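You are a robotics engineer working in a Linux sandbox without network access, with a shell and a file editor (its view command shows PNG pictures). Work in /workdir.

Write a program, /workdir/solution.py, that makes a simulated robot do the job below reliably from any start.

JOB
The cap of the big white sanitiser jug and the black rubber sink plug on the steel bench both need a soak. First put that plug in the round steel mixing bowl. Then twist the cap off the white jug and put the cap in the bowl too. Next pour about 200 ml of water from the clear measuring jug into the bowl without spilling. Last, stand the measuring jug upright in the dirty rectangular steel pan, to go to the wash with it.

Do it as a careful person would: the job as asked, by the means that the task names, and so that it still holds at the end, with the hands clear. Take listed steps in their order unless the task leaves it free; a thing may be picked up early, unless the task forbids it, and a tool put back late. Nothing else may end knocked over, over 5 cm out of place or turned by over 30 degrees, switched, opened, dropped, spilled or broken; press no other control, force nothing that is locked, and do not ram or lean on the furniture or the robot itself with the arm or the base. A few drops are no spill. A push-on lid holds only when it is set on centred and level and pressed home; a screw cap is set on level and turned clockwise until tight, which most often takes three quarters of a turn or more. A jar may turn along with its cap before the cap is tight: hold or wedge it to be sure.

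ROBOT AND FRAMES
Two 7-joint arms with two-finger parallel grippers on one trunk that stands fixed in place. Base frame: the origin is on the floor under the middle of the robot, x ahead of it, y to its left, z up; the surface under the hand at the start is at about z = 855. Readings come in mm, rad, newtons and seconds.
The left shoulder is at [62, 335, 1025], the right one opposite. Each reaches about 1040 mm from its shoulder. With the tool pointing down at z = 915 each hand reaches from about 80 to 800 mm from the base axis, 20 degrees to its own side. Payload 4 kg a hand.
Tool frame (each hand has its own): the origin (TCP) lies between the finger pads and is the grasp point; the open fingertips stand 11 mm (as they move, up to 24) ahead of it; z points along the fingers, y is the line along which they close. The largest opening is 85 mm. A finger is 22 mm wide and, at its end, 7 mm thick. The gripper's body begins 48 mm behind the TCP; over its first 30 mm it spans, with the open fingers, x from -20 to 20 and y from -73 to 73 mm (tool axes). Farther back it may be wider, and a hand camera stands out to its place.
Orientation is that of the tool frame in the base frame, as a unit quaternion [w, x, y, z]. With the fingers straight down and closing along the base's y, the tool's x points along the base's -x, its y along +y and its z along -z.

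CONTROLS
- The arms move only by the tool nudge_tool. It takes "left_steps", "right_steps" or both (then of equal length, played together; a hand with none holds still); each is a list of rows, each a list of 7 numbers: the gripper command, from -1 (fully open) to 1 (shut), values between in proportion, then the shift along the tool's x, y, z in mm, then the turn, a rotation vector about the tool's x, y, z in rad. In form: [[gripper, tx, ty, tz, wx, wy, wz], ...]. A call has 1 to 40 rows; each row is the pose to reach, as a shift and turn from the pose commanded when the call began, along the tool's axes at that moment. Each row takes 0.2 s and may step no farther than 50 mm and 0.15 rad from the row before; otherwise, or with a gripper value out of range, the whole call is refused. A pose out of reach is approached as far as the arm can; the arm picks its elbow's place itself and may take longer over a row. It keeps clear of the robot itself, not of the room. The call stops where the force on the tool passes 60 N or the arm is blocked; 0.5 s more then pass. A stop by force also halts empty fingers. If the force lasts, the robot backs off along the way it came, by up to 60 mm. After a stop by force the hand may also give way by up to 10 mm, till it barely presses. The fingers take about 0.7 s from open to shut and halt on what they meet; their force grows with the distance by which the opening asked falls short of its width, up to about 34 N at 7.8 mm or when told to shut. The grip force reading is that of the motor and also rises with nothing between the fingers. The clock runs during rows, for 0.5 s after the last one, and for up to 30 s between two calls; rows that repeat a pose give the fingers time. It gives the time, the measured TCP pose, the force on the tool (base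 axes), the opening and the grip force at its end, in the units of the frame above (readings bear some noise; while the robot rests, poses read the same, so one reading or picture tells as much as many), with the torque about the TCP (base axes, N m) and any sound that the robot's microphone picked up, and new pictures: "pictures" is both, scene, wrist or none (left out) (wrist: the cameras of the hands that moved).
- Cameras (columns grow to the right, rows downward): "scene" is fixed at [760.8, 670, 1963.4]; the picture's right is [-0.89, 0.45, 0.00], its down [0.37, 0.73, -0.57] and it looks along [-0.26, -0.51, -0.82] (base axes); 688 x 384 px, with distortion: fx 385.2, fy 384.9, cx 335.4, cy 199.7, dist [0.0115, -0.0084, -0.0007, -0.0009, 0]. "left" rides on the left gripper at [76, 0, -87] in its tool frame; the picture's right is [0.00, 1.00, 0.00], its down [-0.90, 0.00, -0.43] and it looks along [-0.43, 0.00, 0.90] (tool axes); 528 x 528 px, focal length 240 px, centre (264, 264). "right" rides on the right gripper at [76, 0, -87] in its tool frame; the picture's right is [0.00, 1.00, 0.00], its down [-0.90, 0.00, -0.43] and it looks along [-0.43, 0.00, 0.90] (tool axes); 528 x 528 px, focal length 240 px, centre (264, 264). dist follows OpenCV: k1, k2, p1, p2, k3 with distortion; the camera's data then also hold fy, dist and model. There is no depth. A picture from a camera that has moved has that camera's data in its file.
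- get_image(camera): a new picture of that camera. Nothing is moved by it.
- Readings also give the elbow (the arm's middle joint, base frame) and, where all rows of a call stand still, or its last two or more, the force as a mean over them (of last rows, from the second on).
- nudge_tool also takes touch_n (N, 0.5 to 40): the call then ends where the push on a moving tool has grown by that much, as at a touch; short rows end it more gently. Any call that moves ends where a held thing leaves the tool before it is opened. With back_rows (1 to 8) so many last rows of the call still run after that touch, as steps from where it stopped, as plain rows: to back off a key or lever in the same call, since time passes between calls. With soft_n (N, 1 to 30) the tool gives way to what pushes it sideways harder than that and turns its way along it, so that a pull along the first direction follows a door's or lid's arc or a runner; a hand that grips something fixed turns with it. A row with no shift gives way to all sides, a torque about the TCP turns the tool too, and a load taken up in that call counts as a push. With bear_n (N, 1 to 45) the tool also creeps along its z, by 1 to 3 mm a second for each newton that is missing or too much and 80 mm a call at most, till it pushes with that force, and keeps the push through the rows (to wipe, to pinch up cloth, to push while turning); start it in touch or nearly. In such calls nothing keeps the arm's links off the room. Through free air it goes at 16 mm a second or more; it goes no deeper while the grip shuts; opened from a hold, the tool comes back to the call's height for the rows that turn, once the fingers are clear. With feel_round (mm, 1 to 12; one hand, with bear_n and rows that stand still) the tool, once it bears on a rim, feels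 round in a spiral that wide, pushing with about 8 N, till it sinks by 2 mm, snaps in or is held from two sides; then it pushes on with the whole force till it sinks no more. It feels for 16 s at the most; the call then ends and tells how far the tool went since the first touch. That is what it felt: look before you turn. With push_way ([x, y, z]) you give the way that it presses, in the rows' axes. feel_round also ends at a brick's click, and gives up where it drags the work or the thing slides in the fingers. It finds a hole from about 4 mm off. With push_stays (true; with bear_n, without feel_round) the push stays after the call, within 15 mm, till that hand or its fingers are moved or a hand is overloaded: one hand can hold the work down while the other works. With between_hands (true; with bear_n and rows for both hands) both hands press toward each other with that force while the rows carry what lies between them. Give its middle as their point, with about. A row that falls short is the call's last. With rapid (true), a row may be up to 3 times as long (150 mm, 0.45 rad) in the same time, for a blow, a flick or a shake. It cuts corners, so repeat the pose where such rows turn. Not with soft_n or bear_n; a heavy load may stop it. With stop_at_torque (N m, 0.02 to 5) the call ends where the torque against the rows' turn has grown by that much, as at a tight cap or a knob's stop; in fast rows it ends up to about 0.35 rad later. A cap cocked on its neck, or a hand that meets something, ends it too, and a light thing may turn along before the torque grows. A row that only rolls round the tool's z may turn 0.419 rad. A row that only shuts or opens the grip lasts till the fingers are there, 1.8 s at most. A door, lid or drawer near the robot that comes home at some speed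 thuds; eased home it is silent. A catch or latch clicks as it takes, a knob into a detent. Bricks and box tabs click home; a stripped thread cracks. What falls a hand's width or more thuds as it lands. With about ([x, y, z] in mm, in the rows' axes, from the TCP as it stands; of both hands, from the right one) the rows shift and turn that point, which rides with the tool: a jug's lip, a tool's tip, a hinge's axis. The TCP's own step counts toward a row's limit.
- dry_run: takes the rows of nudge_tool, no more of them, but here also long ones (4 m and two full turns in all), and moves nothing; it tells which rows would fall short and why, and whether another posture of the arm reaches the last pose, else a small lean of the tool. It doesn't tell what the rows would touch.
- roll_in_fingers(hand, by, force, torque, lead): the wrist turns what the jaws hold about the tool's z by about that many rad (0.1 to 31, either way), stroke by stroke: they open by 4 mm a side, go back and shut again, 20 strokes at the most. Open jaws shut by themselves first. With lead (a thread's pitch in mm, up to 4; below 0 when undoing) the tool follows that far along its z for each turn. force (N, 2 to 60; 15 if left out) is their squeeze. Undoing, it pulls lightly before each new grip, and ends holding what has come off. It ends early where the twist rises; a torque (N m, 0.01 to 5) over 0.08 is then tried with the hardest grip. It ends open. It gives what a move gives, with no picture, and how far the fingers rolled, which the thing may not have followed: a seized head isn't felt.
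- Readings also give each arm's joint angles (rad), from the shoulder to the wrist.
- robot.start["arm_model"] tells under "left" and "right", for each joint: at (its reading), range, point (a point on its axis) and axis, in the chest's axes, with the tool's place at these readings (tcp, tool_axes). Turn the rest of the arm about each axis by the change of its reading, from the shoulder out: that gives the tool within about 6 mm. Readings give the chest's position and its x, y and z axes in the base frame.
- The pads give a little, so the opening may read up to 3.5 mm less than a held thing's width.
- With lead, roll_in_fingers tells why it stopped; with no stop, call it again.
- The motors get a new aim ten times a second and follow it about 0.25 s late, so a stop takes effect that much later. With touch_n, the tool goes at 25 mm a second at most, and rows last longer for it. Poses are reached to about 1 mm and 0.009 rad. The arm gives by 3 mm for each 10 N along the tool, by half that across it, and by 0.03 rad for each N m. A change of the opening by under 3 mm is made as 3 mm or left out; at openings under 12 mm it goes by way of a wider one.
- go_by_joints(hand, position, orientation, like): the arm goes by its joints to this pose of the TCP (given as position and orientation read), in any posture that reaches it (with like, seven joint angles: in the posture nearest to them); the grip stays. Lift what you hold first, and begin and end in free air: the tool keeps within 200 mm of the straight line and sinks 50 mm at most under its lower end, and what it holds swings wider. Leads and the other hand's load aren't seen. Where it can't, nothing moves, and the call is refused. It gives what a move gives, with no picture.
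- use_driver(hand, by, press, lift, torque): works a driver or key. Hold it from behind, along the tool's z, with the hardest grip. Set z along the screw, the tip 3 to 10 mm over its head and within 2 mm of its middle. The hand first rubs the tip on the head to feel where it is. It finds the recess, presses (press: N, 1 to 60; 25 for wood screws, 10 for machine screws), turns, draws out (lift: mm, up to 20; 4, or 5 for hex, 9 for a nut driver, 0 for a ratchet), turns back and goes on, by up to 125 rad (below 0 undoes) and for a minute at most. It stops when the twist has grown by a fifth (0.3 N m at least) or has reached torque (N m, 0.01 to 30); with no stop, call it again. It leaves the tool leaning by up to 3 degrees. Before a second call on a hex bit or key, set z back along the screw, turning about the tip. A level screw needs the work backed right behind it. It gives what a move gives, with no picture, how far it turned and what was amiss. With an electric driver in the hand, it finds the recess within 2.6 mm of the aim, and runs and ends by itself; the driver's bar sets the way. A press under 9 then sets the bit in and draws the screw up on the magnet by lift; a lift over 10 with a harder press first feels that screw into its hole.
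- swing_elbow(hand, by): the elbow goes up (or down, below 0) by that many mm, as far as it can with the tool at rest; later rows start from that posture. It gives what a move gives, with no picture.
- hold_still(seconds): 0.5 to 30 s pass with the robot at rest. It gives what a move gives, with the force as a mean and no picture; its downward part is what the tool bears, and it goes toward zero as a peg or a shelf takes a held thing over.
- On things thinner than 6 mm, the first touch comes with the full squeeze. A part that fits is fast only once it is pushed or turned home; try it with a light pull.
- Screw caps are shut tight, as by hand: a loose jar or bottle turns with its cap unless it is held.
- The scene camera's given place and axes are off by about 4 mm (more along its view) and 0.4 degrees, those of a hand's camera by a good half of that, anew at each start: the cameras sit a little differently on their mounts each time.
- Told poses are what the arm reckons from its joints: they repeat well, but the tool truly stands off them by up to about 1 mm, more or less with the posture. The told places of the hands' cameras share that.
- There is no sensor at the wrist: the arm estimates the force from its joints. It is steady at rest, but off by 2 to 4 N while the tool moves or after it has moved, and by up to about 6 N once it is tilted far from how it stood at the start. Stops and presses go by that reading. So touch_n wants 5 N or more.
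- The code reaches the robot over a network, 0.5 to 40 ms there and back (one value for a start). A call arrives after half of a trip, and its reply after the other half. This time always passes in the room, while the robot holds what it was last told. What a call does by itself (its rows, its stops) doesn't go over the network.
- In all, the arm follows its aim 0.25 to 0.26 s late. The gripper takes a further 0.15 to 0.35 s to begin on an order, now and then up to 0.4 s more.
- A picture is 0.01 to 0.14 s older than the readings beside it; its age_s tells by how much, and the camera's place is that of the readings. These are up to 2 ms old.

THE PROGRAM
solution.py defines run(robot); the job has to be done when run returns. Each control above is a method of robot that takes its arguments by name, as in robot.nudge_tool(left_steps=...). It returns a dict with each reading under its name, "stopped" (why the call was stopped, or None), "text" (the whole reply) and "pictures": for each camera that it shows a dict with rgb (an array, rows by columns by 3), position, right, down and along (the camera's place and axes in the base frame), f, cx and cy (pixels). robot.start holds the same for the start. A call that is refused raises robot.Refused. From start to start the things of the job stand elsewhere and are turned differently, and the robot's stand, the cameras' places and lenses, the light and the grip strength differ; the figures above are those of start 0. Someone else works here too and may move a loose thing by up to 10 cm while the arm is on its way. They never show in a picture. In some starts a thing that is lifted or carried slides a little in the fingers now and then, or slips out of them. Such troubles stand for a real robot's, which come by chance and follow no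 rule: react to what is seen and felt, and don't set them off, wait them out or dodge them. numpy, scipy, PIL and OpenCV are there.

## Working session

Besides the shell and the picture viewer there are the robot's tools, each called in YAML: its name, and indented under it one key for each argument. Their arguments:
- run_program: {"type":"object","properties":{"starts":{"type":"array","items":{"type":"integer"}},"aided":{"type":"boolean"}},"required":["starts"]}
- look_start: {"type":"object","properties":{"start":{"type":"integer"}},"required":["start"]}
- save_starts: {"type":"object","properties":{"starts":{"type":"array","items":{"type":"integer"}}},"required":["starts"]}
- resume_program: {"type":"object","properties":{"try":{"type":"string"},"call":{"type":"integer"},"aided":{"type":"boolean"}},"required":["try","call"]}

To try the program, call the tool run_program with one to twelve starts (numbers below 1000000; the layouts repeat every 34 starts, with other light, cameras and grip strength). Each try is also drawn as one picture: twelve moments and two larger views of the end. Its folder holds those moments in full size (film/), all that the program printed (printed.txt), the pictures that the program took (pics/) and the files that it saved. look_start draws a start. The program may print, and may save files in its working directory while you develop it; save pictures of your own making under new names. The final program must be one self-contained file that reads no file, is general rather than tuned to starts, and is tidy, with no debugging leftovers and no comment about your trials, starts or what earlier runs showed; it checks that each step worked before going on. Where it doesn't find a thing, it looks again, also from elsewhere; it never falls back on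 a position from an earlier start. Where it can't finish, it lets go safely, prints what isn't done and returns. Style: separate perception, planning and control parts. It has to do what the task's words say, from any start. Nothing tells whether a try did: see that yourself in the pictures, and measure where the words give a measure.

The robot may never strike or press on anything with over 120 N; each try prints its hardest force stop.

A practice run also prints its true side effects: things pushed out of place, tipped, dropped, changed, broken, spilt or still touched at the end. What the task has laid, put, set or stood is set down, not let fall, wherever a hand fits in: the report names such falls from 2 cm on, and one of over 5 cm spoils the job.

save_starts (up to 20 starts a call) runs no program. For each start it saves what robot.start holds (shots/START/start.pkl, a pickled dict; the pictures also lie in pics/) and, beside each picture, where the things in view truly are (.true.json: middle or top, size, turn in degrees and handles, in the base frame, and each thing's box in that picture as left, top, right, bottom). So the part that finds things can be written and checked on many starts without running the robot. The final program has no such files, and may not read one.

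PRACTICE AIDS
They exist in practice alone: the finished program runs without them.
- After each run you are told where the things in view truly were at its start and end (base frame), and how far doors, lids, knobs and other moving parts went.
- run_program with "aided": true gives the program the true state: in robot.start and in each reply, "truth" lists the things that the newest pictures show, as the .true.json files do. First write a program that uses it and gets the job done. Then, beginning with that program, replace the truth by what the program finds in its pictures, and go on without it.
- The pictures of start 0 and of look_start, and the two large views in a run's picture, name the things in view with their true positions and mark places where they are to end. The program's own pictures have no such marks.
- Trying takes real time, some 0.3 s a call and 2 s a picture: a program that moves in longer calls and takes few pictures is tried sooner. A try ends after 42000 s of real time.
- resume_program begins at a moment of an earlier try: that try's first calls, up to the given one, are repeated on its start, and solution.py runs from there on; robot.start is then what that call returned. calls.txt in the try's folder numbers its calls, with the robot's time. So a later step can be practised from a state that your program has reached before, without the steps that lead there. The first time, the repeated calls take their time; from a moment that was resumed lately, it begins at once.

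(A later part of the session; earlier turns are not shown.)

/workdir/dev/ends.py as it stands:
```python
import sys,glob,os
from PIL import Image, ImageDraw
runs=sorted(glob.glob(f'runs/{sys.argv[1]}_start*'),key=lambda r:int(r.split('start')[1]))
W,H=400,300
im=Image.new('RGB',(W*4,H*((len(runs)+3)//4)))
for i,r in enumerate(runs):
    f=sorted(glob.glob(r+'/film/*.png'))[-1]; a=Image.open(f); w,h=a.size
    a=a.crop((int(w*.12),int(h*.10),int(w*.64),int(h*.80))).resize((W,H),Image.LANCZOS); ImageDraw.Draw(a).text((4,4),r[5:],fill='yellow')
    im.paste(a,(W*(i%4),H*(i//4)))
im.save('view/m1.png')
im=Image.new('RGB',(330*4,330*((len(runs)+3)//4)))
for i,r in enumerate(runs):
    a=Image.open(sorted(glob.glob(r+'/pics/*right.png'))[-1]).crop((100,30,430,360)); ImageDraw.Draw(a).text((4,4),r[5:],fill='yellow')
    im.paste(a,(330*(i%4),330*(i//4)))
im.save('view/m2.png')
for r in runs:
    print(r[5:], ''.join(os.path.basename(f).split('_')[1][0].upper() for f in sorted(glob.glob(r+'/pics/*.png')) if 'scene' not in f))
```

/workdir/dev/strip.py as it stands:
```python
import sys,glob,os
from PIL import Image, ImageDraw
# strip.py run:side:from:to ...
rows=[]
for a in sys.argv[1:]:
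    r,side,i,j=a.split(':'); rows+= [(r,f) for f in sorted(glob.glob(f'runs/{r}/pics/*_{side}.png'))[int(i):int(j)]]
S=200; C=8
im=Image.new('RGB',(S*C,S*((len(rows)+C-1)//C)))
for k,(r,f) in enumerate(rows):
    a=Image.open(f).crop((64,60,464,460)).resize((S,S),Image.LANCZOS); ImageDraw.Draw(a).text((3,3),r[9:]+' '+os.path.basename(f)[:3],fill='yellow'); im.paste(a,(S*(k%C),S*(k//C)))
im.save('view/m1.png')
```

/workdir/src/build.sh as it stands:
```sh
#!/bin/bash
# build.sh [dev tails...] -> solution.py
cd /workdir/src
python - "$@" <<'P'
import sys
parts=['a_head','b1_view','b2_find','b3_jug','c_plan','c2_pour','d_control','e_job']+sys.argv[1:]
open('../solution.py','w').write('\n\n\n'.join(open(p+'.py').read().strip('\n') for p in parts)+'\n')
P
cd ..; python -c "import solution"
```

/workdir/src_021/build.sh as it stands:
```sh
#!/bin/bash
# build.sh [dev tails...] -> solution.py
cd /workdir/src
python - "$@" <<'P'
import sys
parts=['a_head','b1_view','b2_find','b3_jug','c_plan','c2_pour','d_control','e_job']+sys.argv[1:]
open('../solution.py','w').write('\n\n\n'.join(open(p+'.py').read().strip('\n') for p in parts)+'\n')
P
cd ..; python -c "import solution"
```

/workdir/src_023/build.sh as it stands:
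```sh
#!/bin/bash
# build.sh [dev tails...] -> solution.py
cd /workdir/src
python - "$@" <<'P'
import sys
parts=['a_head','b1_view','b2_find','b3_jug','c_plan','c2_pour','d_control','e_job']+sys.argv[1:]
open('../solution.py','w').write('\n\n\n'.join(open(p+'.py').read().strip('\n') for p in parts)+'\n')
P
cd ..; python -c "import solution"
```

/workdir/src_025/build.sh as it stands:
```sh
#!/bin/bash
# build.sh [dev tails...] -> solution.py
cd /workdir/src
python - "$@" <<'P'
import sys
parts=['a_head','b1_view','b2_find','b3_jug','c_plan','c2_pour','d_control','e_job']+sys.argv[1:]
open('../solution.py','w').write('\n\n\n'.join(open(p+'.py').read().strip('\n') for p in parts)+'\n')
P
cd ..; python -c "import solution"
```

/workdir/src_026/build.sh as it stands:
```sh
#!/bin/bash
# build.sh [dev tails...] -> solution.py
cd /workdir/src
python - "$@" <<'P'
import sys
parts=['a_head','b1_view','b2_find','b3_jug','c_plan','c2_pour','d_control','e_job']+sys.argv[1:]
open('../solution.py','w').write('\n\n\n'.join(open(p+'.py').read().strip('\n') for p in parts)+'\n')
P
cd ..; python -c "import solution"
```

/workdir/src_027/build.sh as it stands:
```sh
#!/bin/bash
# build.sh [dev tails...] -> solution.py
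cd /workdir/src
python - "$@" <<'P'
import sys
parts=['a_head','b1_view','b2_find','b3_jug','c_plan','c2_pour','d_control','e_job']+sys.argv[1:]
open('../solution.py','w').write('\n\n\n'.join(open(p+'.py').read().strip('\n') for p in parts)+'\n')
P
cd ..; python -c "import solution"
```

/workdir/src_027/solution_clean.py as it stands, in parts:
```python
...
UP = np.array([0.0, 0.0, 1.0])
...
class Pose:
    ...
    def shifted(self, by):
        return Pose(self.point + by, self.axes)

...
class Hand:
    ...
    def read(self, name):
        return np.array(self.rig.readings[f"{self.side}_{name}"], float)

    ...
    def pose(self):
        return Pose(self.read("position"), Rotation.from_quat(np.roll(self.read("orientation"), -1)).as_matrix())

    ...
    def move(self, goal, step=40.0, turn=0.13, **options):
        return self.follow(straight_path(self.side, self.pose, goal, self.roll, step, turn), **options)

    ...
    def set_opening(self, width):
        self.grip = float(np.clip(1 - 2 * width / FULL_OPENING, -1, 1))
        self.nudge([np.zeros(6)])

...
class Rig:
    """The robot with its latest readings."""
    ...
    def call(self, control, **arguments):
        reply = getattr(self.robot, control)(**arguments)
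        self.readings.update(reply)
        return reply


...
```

```bash
cd /workdir; cat runs/018*/printed.txt | cut -c1-220; grep -h -A1 "left the tool" runs/024_start3/trace.txt runs/025_start20/trace.txt | cut -c1-700; grep -l "left the tool" runs/*/trace.txt; sed -n '125,141p' runs/027_start65/calls.txt | tr '\n' ';'
```

```text
204.3 [315.3, -113.5, 989.2] 48.8 31.7 -4.4 [ 61.   8. -46.] 1 None
206.2 [315.8, -113.2, 1007.6] 48.8 31.5 -3.1 [ 60.   7. -47.] 1 None
208.0 [315.8, -113.1, 1025.2] 48.8 31.9 -5.6 [ 60.   7. -46.] 1 None
210.3 [316.6, -113.0, 1042.9] 15.9 1.8 1.0 [   3.   45. -978.] 75 stopped in row 1 (right hand): the held thing left the tool; the commanded pose is now the measured one
  stop 218.6 stopped in row 6 (right hand): the held thing left the tool; the commanded pose is now the measured one
  short right [ 399.5 -239.7 1086.7] [-0.05  0.11 -0.36  1.62  0.05  1.42 -0.27] clock: 218.6
--
  stop 224.0 stopped in row 6 (right hand): the held thing left the tool; the commanded pose is now the measured one
  short right [ 402.1 -115.  1076.3] [ 0.24  0.25 -0.42  1.5   0.11  1.41  0.54] clock: 224.0
runs/017_start5/trace.txt
runs/018_start5/trace.txt
runs/020_start24/trace.txt
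runs/020_start25/trace.txt
runs/020_start30/trace.txt
runs/021_start12/trace.txt
runs/023_start12/trace.txt
runs/023_start2/trace.txt
runs/024_start3/trace.txt
runs/025_start20/trace.txt
125 212.7 s nudge_tool;126 213.6 s nudge_tool;127 214.6 s hold_still;128 214.6 s get_image;129 219.3 s nudge_tool;130 220.3 s hold_still;131 220.3 s get_image;132 222.7 s nudge_tool;133 224.5 s nudge_tool;134 225.5 s hold_still;135 225.5 s get_image;136 228.3 s nudge_tool;137 229.8 s nudge_tool;138 230.9 s nudge_tool;139 232.6 s nudge_tool;140 233.6 s hold_still;141 233.6 s get_image;
```

```bash
cd /workdir; cat > src/z_grip.py <<'E'
def run(robot):
    rig = Rig(robot); R = rig.right; R.grip = 1.0
    def show(tag):
        rig.call('hold_still', seconds=0.5); r = robot.get_image(camera='right'); j = {t['name']: t for t in r['truth']}.get('measuring jug')
        print(tag, rig.readings['clock'], R.pose.point, R.read('opening'), R.read('finger_force'), R.read('mean force'), j and (j['centre'], j['yaw'], j['tilt']))
    show('start')
    if DEEPER:
        R.set_opening(66); R.move(R.pose.shifted(-DEEPER * UP), step=4.0)
    R.set_opening(OPENING); show('gripped')
    R.move(R.pose.shifted(160 * UP), 20, 0.08); print(rig.readings['stopped'], R.read('opening'), R.read('wrist_force'))
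    show('lifted')
E
echo "DEEPER, OPENING = 0, 40" > src/z_par.py; src/build.sh z_grip z_par
```

```text
(no output)
```

resume_program:
  try: "027_start65"
  call: 135
  aided: true

```text
start 65: the program ran to its end; ended at 231 s after 8 calls; force stops 0; side effects: measuring jug tipped; spilled 288 ml or g; something was spilt; picture: runs/028_start65/film.png
truly, at the start (base frame, mm): sink plug middle [404.0, 571.0, 871.0], turned -93.0 degrees; steel mixing bowl middle [512.0, 137.0, 917.0], turned -109.0 degrees; white sanitiser jug middle [497.0, 408.0, 1001.0], turned -10.0 degrees; lid middle [497.0, 406.0, 1143.0], turned -10.0 degrees; measuring jug middle [374.0, -177.0, 927.0], turned 99.0 degrees; gastro pan top [648.0, -426.0, 859.0], turned -3.0 degrees; steam pan middle [648.0, -426.0, 905.0], turned -3.0 degrees
truly, at the end (base frame, mm): sink plug middle [546.0, 124.0, 894.0], turned 169.0 degrees; steel mixing bowl middle [512.0, 137.0, 917.0], turned -109.0 degrees; white sanitiser jug middle [497.0, 408.0, 1001.0], turned -10.0 degrees; lid middle [484.0, 153.0, 867.0], turned 130.0 degrees; measuring jug middle [175.0, -143.0, 138.0], turned 61.0 degrees; gastro pan top [648.0, -426.0, 859.0], turned -3.0 degrees
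truly, parts that move: dish soap pump slides from 0 (shut) to 20 (open) mm: -0 at the start, -0 to -0 on the way, -0 at the end; utensil drawer slides from 0 (shut) to 400 (open) mm: 0 at the start, 0 to 0 on the way, 0 at the end; towel drawer slides from 0 (shut) to 400 (open) mm: 0 at the start, 0 to 0 on the way, 0 at the end; cutlery drawer slides from 0 (shut) to 400 (open) mm: 0 at the start, 0 to 0 on the way, 0 at the end
start 226.5 [ 365.4 -114.3  971.4] 49.3 39.3 [2.   0.41 4.41] ([373.0, -176.0, 927.0], 99.0, 0)
gripped 228.2 [ 365.4 -114.3  971.4] 49.3 39.1 [2.06 0.51 4.46] ([373.0, -176.0, 927.0], 99.0, 0)
stopped in row 8 (right hand): the held thing left the tool; the commanded pose is now the measured one 39.6 [1.1 0.2 2. ]
lifted 231.1 [ 365.  -114.8 1096.9] 39.6 0.1 [1.71 0.56 1.06] ([175.0, -143.0, 138.0], 61.0, 28)
```

```bash
cd /workdir; echo "DEEPER, OPENING = 12, 0" > src/z_par.py; src/build.sh z_grip z_par
```

```text
(no output)
```

resume_program:
  try: "027_start65"
  call: 135
  aided: true

```text
start 65: the program ran to its end; ended at 235 s after 10 calls; force stops 0; side effects: measuring jug is still touched; picture: runs/029_start65/film.png
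truly, at the start (base frame, mm): sink plug middle [404.0, 571.0, 871.0], turned -93.0 degrees; steel mixing bowl middle [512.0, 137.0, 917.0], turned -109.0 degrees; white sanitiser jug middle [497.0, 408.0, 1001.0], turned -10.0 degrees; lid middle [497.0, 406.0, 1143.0], turned -10.0 degrees; measuring jug middle [374.0, -177.0, 927.0], turned 99.0 degrees; gastro pan top [648.0, -426.0, 859.0], turned -3.0 degrees; steam pan middle [648.0, -426.0, 905.0], turned -3.0 degrees
truly, at the end (base frame, mm): sink plug middle [546.0, 124.0, 894.0], turned 169.0 degrees; steel mixing bowl middle [512.0, 137.0, 917.0], turned -109.0 degrees; white sanitiser jug middle [497.0, 408.0, 1001.0], turned -10.0 degrees; lid middle [484.0, 153.0, 867.0], turned 130.0 degrees; measuring jug middle [372.0, -174.0, 1088.0], turned 99.0 degrees; gastro pan top [648.0, -426.0, 859.0], turned -3.0 degrees
truly, parts that move: utensil drawer slides from 0 (shut) to 400 (open) mm: 0 at the start, 0 to 0 on the way, 0 at the end
start 226.5 [ 365.4 -114.4  971.6] 49.3 39.3 [2.   0.41 4.41] ([373.0, -176.0, 927.0], 99.0, 0)
gripped 231.9 [ 365.2 -114.   959.2] 51.5 39.5 [ 2.83 -0.43  1.05] ([373.0, -175.0, 928.0], 99.0, 1)
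None 51.5 [ 1.5  0.2 -4.3]
lifted 235.2 [ 364.9 -113.1 1119.1] 51.5 39.2 [ 1.68  0.89 -3.28] ([372.0, -174.0, 1088.0], 99.0, 1)
```

```bash
cd /workdir; echo "DEEPER, OPENING = 0.01, 0" > src/z_par.py; src/build.sh z_grip z_par
```

```text
(no output)
```

resume_program:
  try: "027_start65"
  call: 135
  aided: true

```text
start 65: the program ran to its end; ended at 235 s after 10 calls; force stops 0; side effects: measuring jug is still touched; picture: runs/030_start65/film.png
truly, at the start (base frame, mm): sink plug middle [404.0, 571.0, 871.0], turned -93.0 degrees; steel mixing bowl middle [512.0, 137.0, 917.0], turned -109.0 degrees; white sanitiser jug middle [497.0, 408.0, 1001.0], turned -10.0 degrees; lid middle [497.0, 406.0, 1143.0], turned -10.0 degrees; measuring jug middle [374.0, -177.0, 927.0], turned 99.0 degrees; gastro pan top [648.0, -426.0, 859.0], turned -3.0 degrees; steam pan middle [648.0, -426.0, 905.0], turned -3.0 degrees
truly, at the end (base frame, mm): sink plug middle [546.0, 124.0, 894.0], turned 169.0 degrees; steel mixing bowl middle [512.0, 137.0, 917.0], turned -109.0 degrees; white sanitiser jug middle [497.0, 408.0, 1001.0], turned -10.0 degrees; lid middle [484.0, 153.0, 867.0], turned 130.0 degrees; measuring jug middle [373.0, -176.0, 1086.0], turned 99.0 degrees; gastro pan top [648.0, -426.0, 859.0], turned -3.0 degrees
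truly, parts that move: utensil drawer slides from 0 (shut) to 400 (open) mm: 0 at the start, 0 to 0 on the way, 0 at the end
start 226.5 [ 365.4 -114.4  971.6] 49.3 39.3 [2.   0.41 4.41] ([373.0, -176.0, 927.0], 99.0, 0)
gripped 231.1 [ 365.  -114.6  970.4] 49.3 39.5 [2.86 1.09 1.99] ([373.0, -176.0, 928.0], 99.0, 0)
None 49.0 [ 0.6  0.7 -3.1]
lifted 234.6 [ 365.3 -115.  1130.8] 49.0 38.6 [ 0.34  1.43 -3.04] ([373.0, -176.0, 1086.0], 99.0, 1)
```

```bash
cd /workdir; sed -i 's/R.set_opening(66); R.move/R.move/; s/R.grip = 1.0/R.grip = 1 - 140 \/ 85/' src/z_grip.py; echo "DEEPER, OPENING = 12, 0" > src/z_par.py; src/build.sh z_grip z_par
```

```text
(no output)
```

resume_program:
  try: "027_start65"
  call: 132
  aided: true

```text
start 65: the program ran to its end; ended at 231 s after 9 calls; force stops 0; side effects: measuring jug tipped; spilled 284 ml or g; something was spilt; picture: runs/031_start65/film.png
truly, at the start (base frame, mm): sink plug middle [404.0, 571.0, 871.0], turned -93.0 degrees; steel mixing bowl middle [512.0, 137.0, 917.0], turned -109.0 degrees; white sanitiser jug middle [497.0, 408.0, 1001.0], turned -10.0 degrees; lid middle [497.0, 406.0, 1143.0], turned -10.0 degrees; measuring jug middle [374.0, -177.0, 927.0], turned 99.0 degrees; gastro pan top [648.0, -426.0, 859.0], turned -3.0 degrees; steam pan middle [648.0, -426.0, 905.0], turned -3.0 degrees
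truly, at the end (base frame, mm): sink plug middle [546.0, 124.0, 894.0], turned 169.0 degrees; steel mixing bowl middle [512.0, 137.0, 917.0], turned -109.0 degrees; white sanitiser jug middle [497.0, 408.0, 1001.0], turned -10.0 degrees; lid middle [484.0, 153.0, 867.0], turned 130.0 degrees; measuring jug middle [409.0, -76.0, 903.0], turned 146.0 degrees; gastro pan top [648.0, -426.0, 859.0], turned -3.0 degrees; scouring pad middle [750.0, -46.0, 860.0], turned -90.0 degrees
truly, parts that move: dish soap pump slides from 0 (shut) to 20 (open) mm: -0 at the start, -0 to -0 on the way, -0 at the end; utensil drawer slides from 0 (shut) to 400 (open) mm: 0 at the start, 0 to 0 on the way, 0 at the end; towel drawer slides from 0 (shut) to 400 (open) mm: 0 at the start, 0 to 0 on the way, 0 at the end; cutlery drawer slides from 0 (shut) to 400 (open) mm: 0 at the start, 0 to 0 on the way, 0 at the end
start 223.7 [ 365.2 -114.1  971.4] 70.6 0.1 [2.64 1.25 1.65] ([374.0, -177.0, 927.0], 99.0, 0)
gripped 227.8 [ 365.1 -114.3  958.9] 51.1 38.8 [1.58 2.21 2.1 ] ([373.0, -175.0, 928.0], 99.0, 1)
stopped in row 7 (right hand): the held thing left the tool; the commanded pose is now the measured one 40.0 [ 2.8  0.2 -0.2]
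lifted 230.6 [ 364.9 -113.3 1079.8] 0.0 22.3 [2.46 0.54 0.58] ([409.0, -76.0, 903.0], 146.0, 86)
```

```bash
cd /workdir; src/build.sh; cmp solution.py runs/027_start61/solution.py && echo "same as tested"; python dev/ends.py 027; python - <<'P'
from PIL import Image, ImageDraw
import glob
runs=sorted(glob.glob('/workdir/runs/027_start*'),key=lambda r:int(r.split('start')[1]))
S=300; im=Image.new('RGB',(S*6,S*2))
for i,r in enumerate(runs):
    # right-hand picture just before the jug leaves the bowl, or the last one
    fs=sorted(glob.glob(r+'/pics/*_left.png'))
    a=Image.open(fs[-1 if 'start65' in r else -1]).resize((S,S),Image.LANCZOS); ImageDraw.Draw(a).text((4,4),r[-7:],fill='yellow'); im.paste(a,(S*(i%6),S*(i//6)))
im.save('/workdir/view/m3.png')
P
```

```text
same as tested
027_start61 LRLLRRLLRRLLLLLLLLLLLLLLRRRRRRRRRRRLRRRRRRRRRRRRRRRR
027_start62 LRLLRRLLRRLLLLLLLLLLLLLLRRRRRRRRRRRLRRRRRRR
027_start63 LRLLRRLLRRLLLLLLLLLLLLLLRRRRRRRRRRRLRRRRRRR
027_start64 LRLLRRLLRRLLLLLLLLLLLLLLRRRRRRRRRRRLRRRRRRR
027_start65 LRLLRRLLRRLLLLLLLLLLLLLLRRRRRRRRRRRRRRRRRRR
027_start66 LRLLRRLLRRLLLLLLLLLLLLLLRRRRRRRRRRRLRRRRRRR
027_start68 LRLLRRLLRRLLLLLLLLLLLLLLRRRRRRRRRRRLRRRRRRR
027_start69 LRLLRRLLRRLLLLLLLLLLLLLLRRRRRRRRRRRRRRRRRRRRRRRRRRRRRRRRRLRRRRRRR
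027_start70 LRLLRRLLRRLLLLLLLLLLLLLLRRRRRRRRRRRLRRRRRRRRRRRRRRRR
027_start72 LRLLRRLLRRLLLLLLLLLLLLLLLLLRRRRRRRRRRRLRRRRRRR
027_start74 LRLLRRLLRRLLLLLLLLLLLLLLRRRRRRRRRRRLRRRRRRR
027_start75 LRLLRRLLRRLLLLLLLLLLLLLLRRRRRRRRRRRLRRRRRRR
```

View /workdir/view/m1.png

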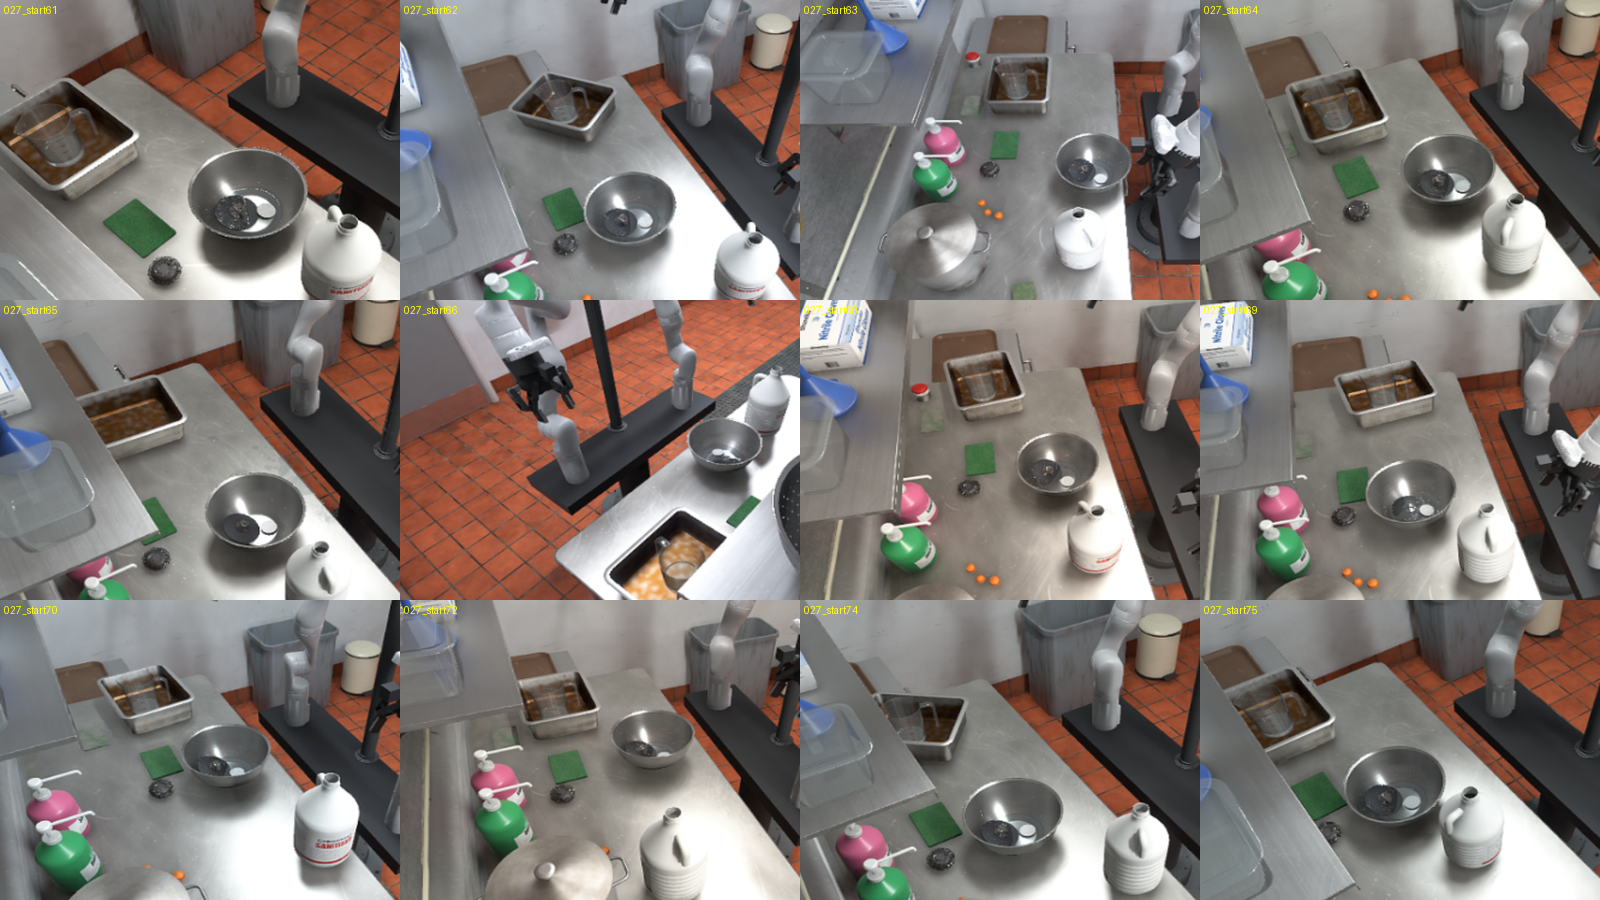

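View /workdir/view/m2.png

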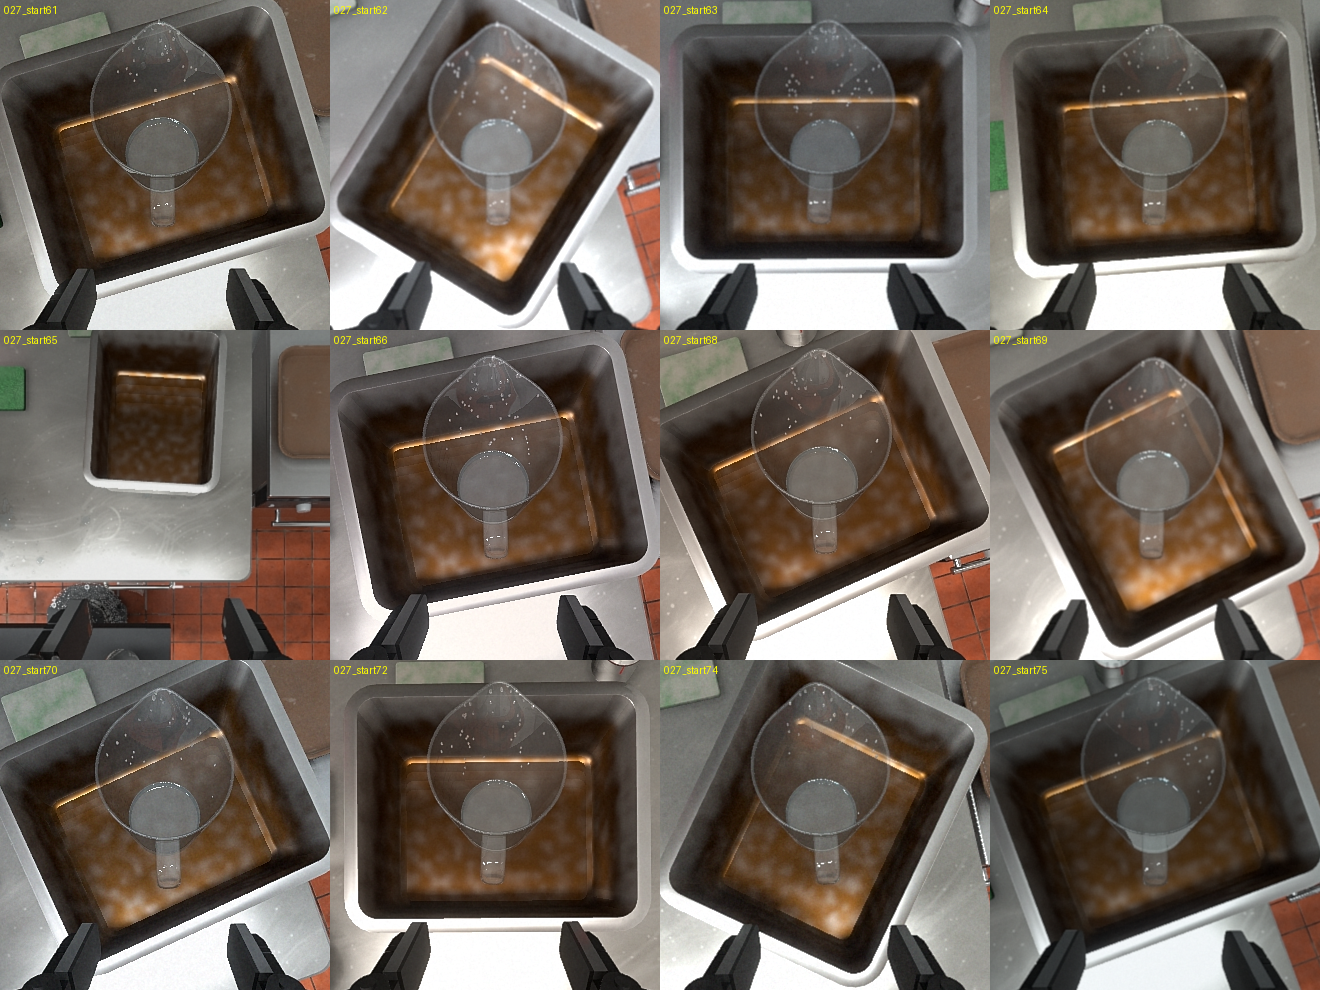

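```bash
cd /workdir; python dev/strip.py 027_start72:left:5:13; grep -n -i -E "truth|pickle|open\(|import |debug|trial|start [0-9]" solution.py; sed -n '/^def run/,$p' solution.py; cmp solution.py runs/027_start75/solution.py && echo same
```

```text
7:import copy
8:from contextlib import suppress
9:from dataclasses import dataclass
11:import cv2
12:import numpy as np
13:from scipy.spatial.transform import Rotation
def run(robot):
    rig = Rig(robot)
    bench = Bench(rig)
    small, jug = SmallThings(bench, rig.left), MeasuringJug(bench, rig.right)

    def look_round():
        for hand in (rig.left, rig.right):
            bench.wake(hand)
        bench.survey(["bowl", "sanitiser", "pan", "plug", "jug"], [rig.left, rig.right])

    def give_up():
        for worker in (small, jug):
            try:
                worker.let_go()
                bench.park(worker.hand)
            except (Failure, robot.Refused) as trouble:
                print(f"While letting go: {trouble}.")

    steps = [("find the things", look_round), ("put the plug in the bowl", small.plug_into_bowl),
             ("put the cap in the bowl", small.cap_into_bowl), ("pour the water", jug.pour),
             ("stand the measuring jug in the pan", jug.stand_in_pan)]
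    for number, (_, step) in enumerate(steps):
        try:
            step()
        except (Failure, robot.Refused) as trouble:
            print(f"Stopped: {trouble}. Not done: " + "; ".join(what for what, _ in steps[number:]) + ".")
            return give_up()
    print("Done.")
same
```

View /workdir/view/m1.png

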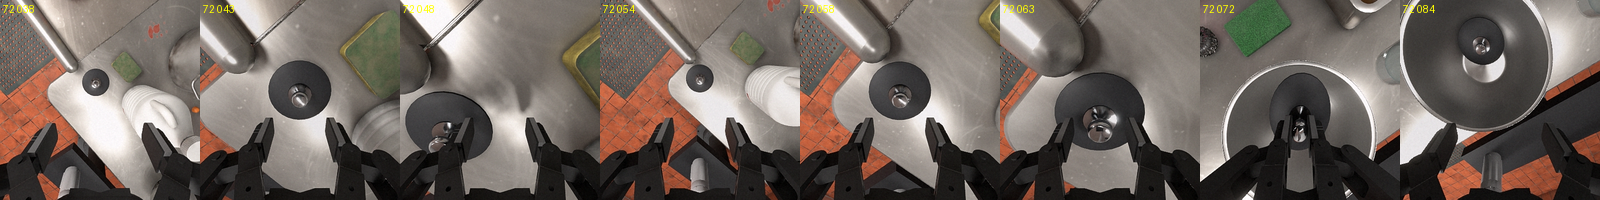

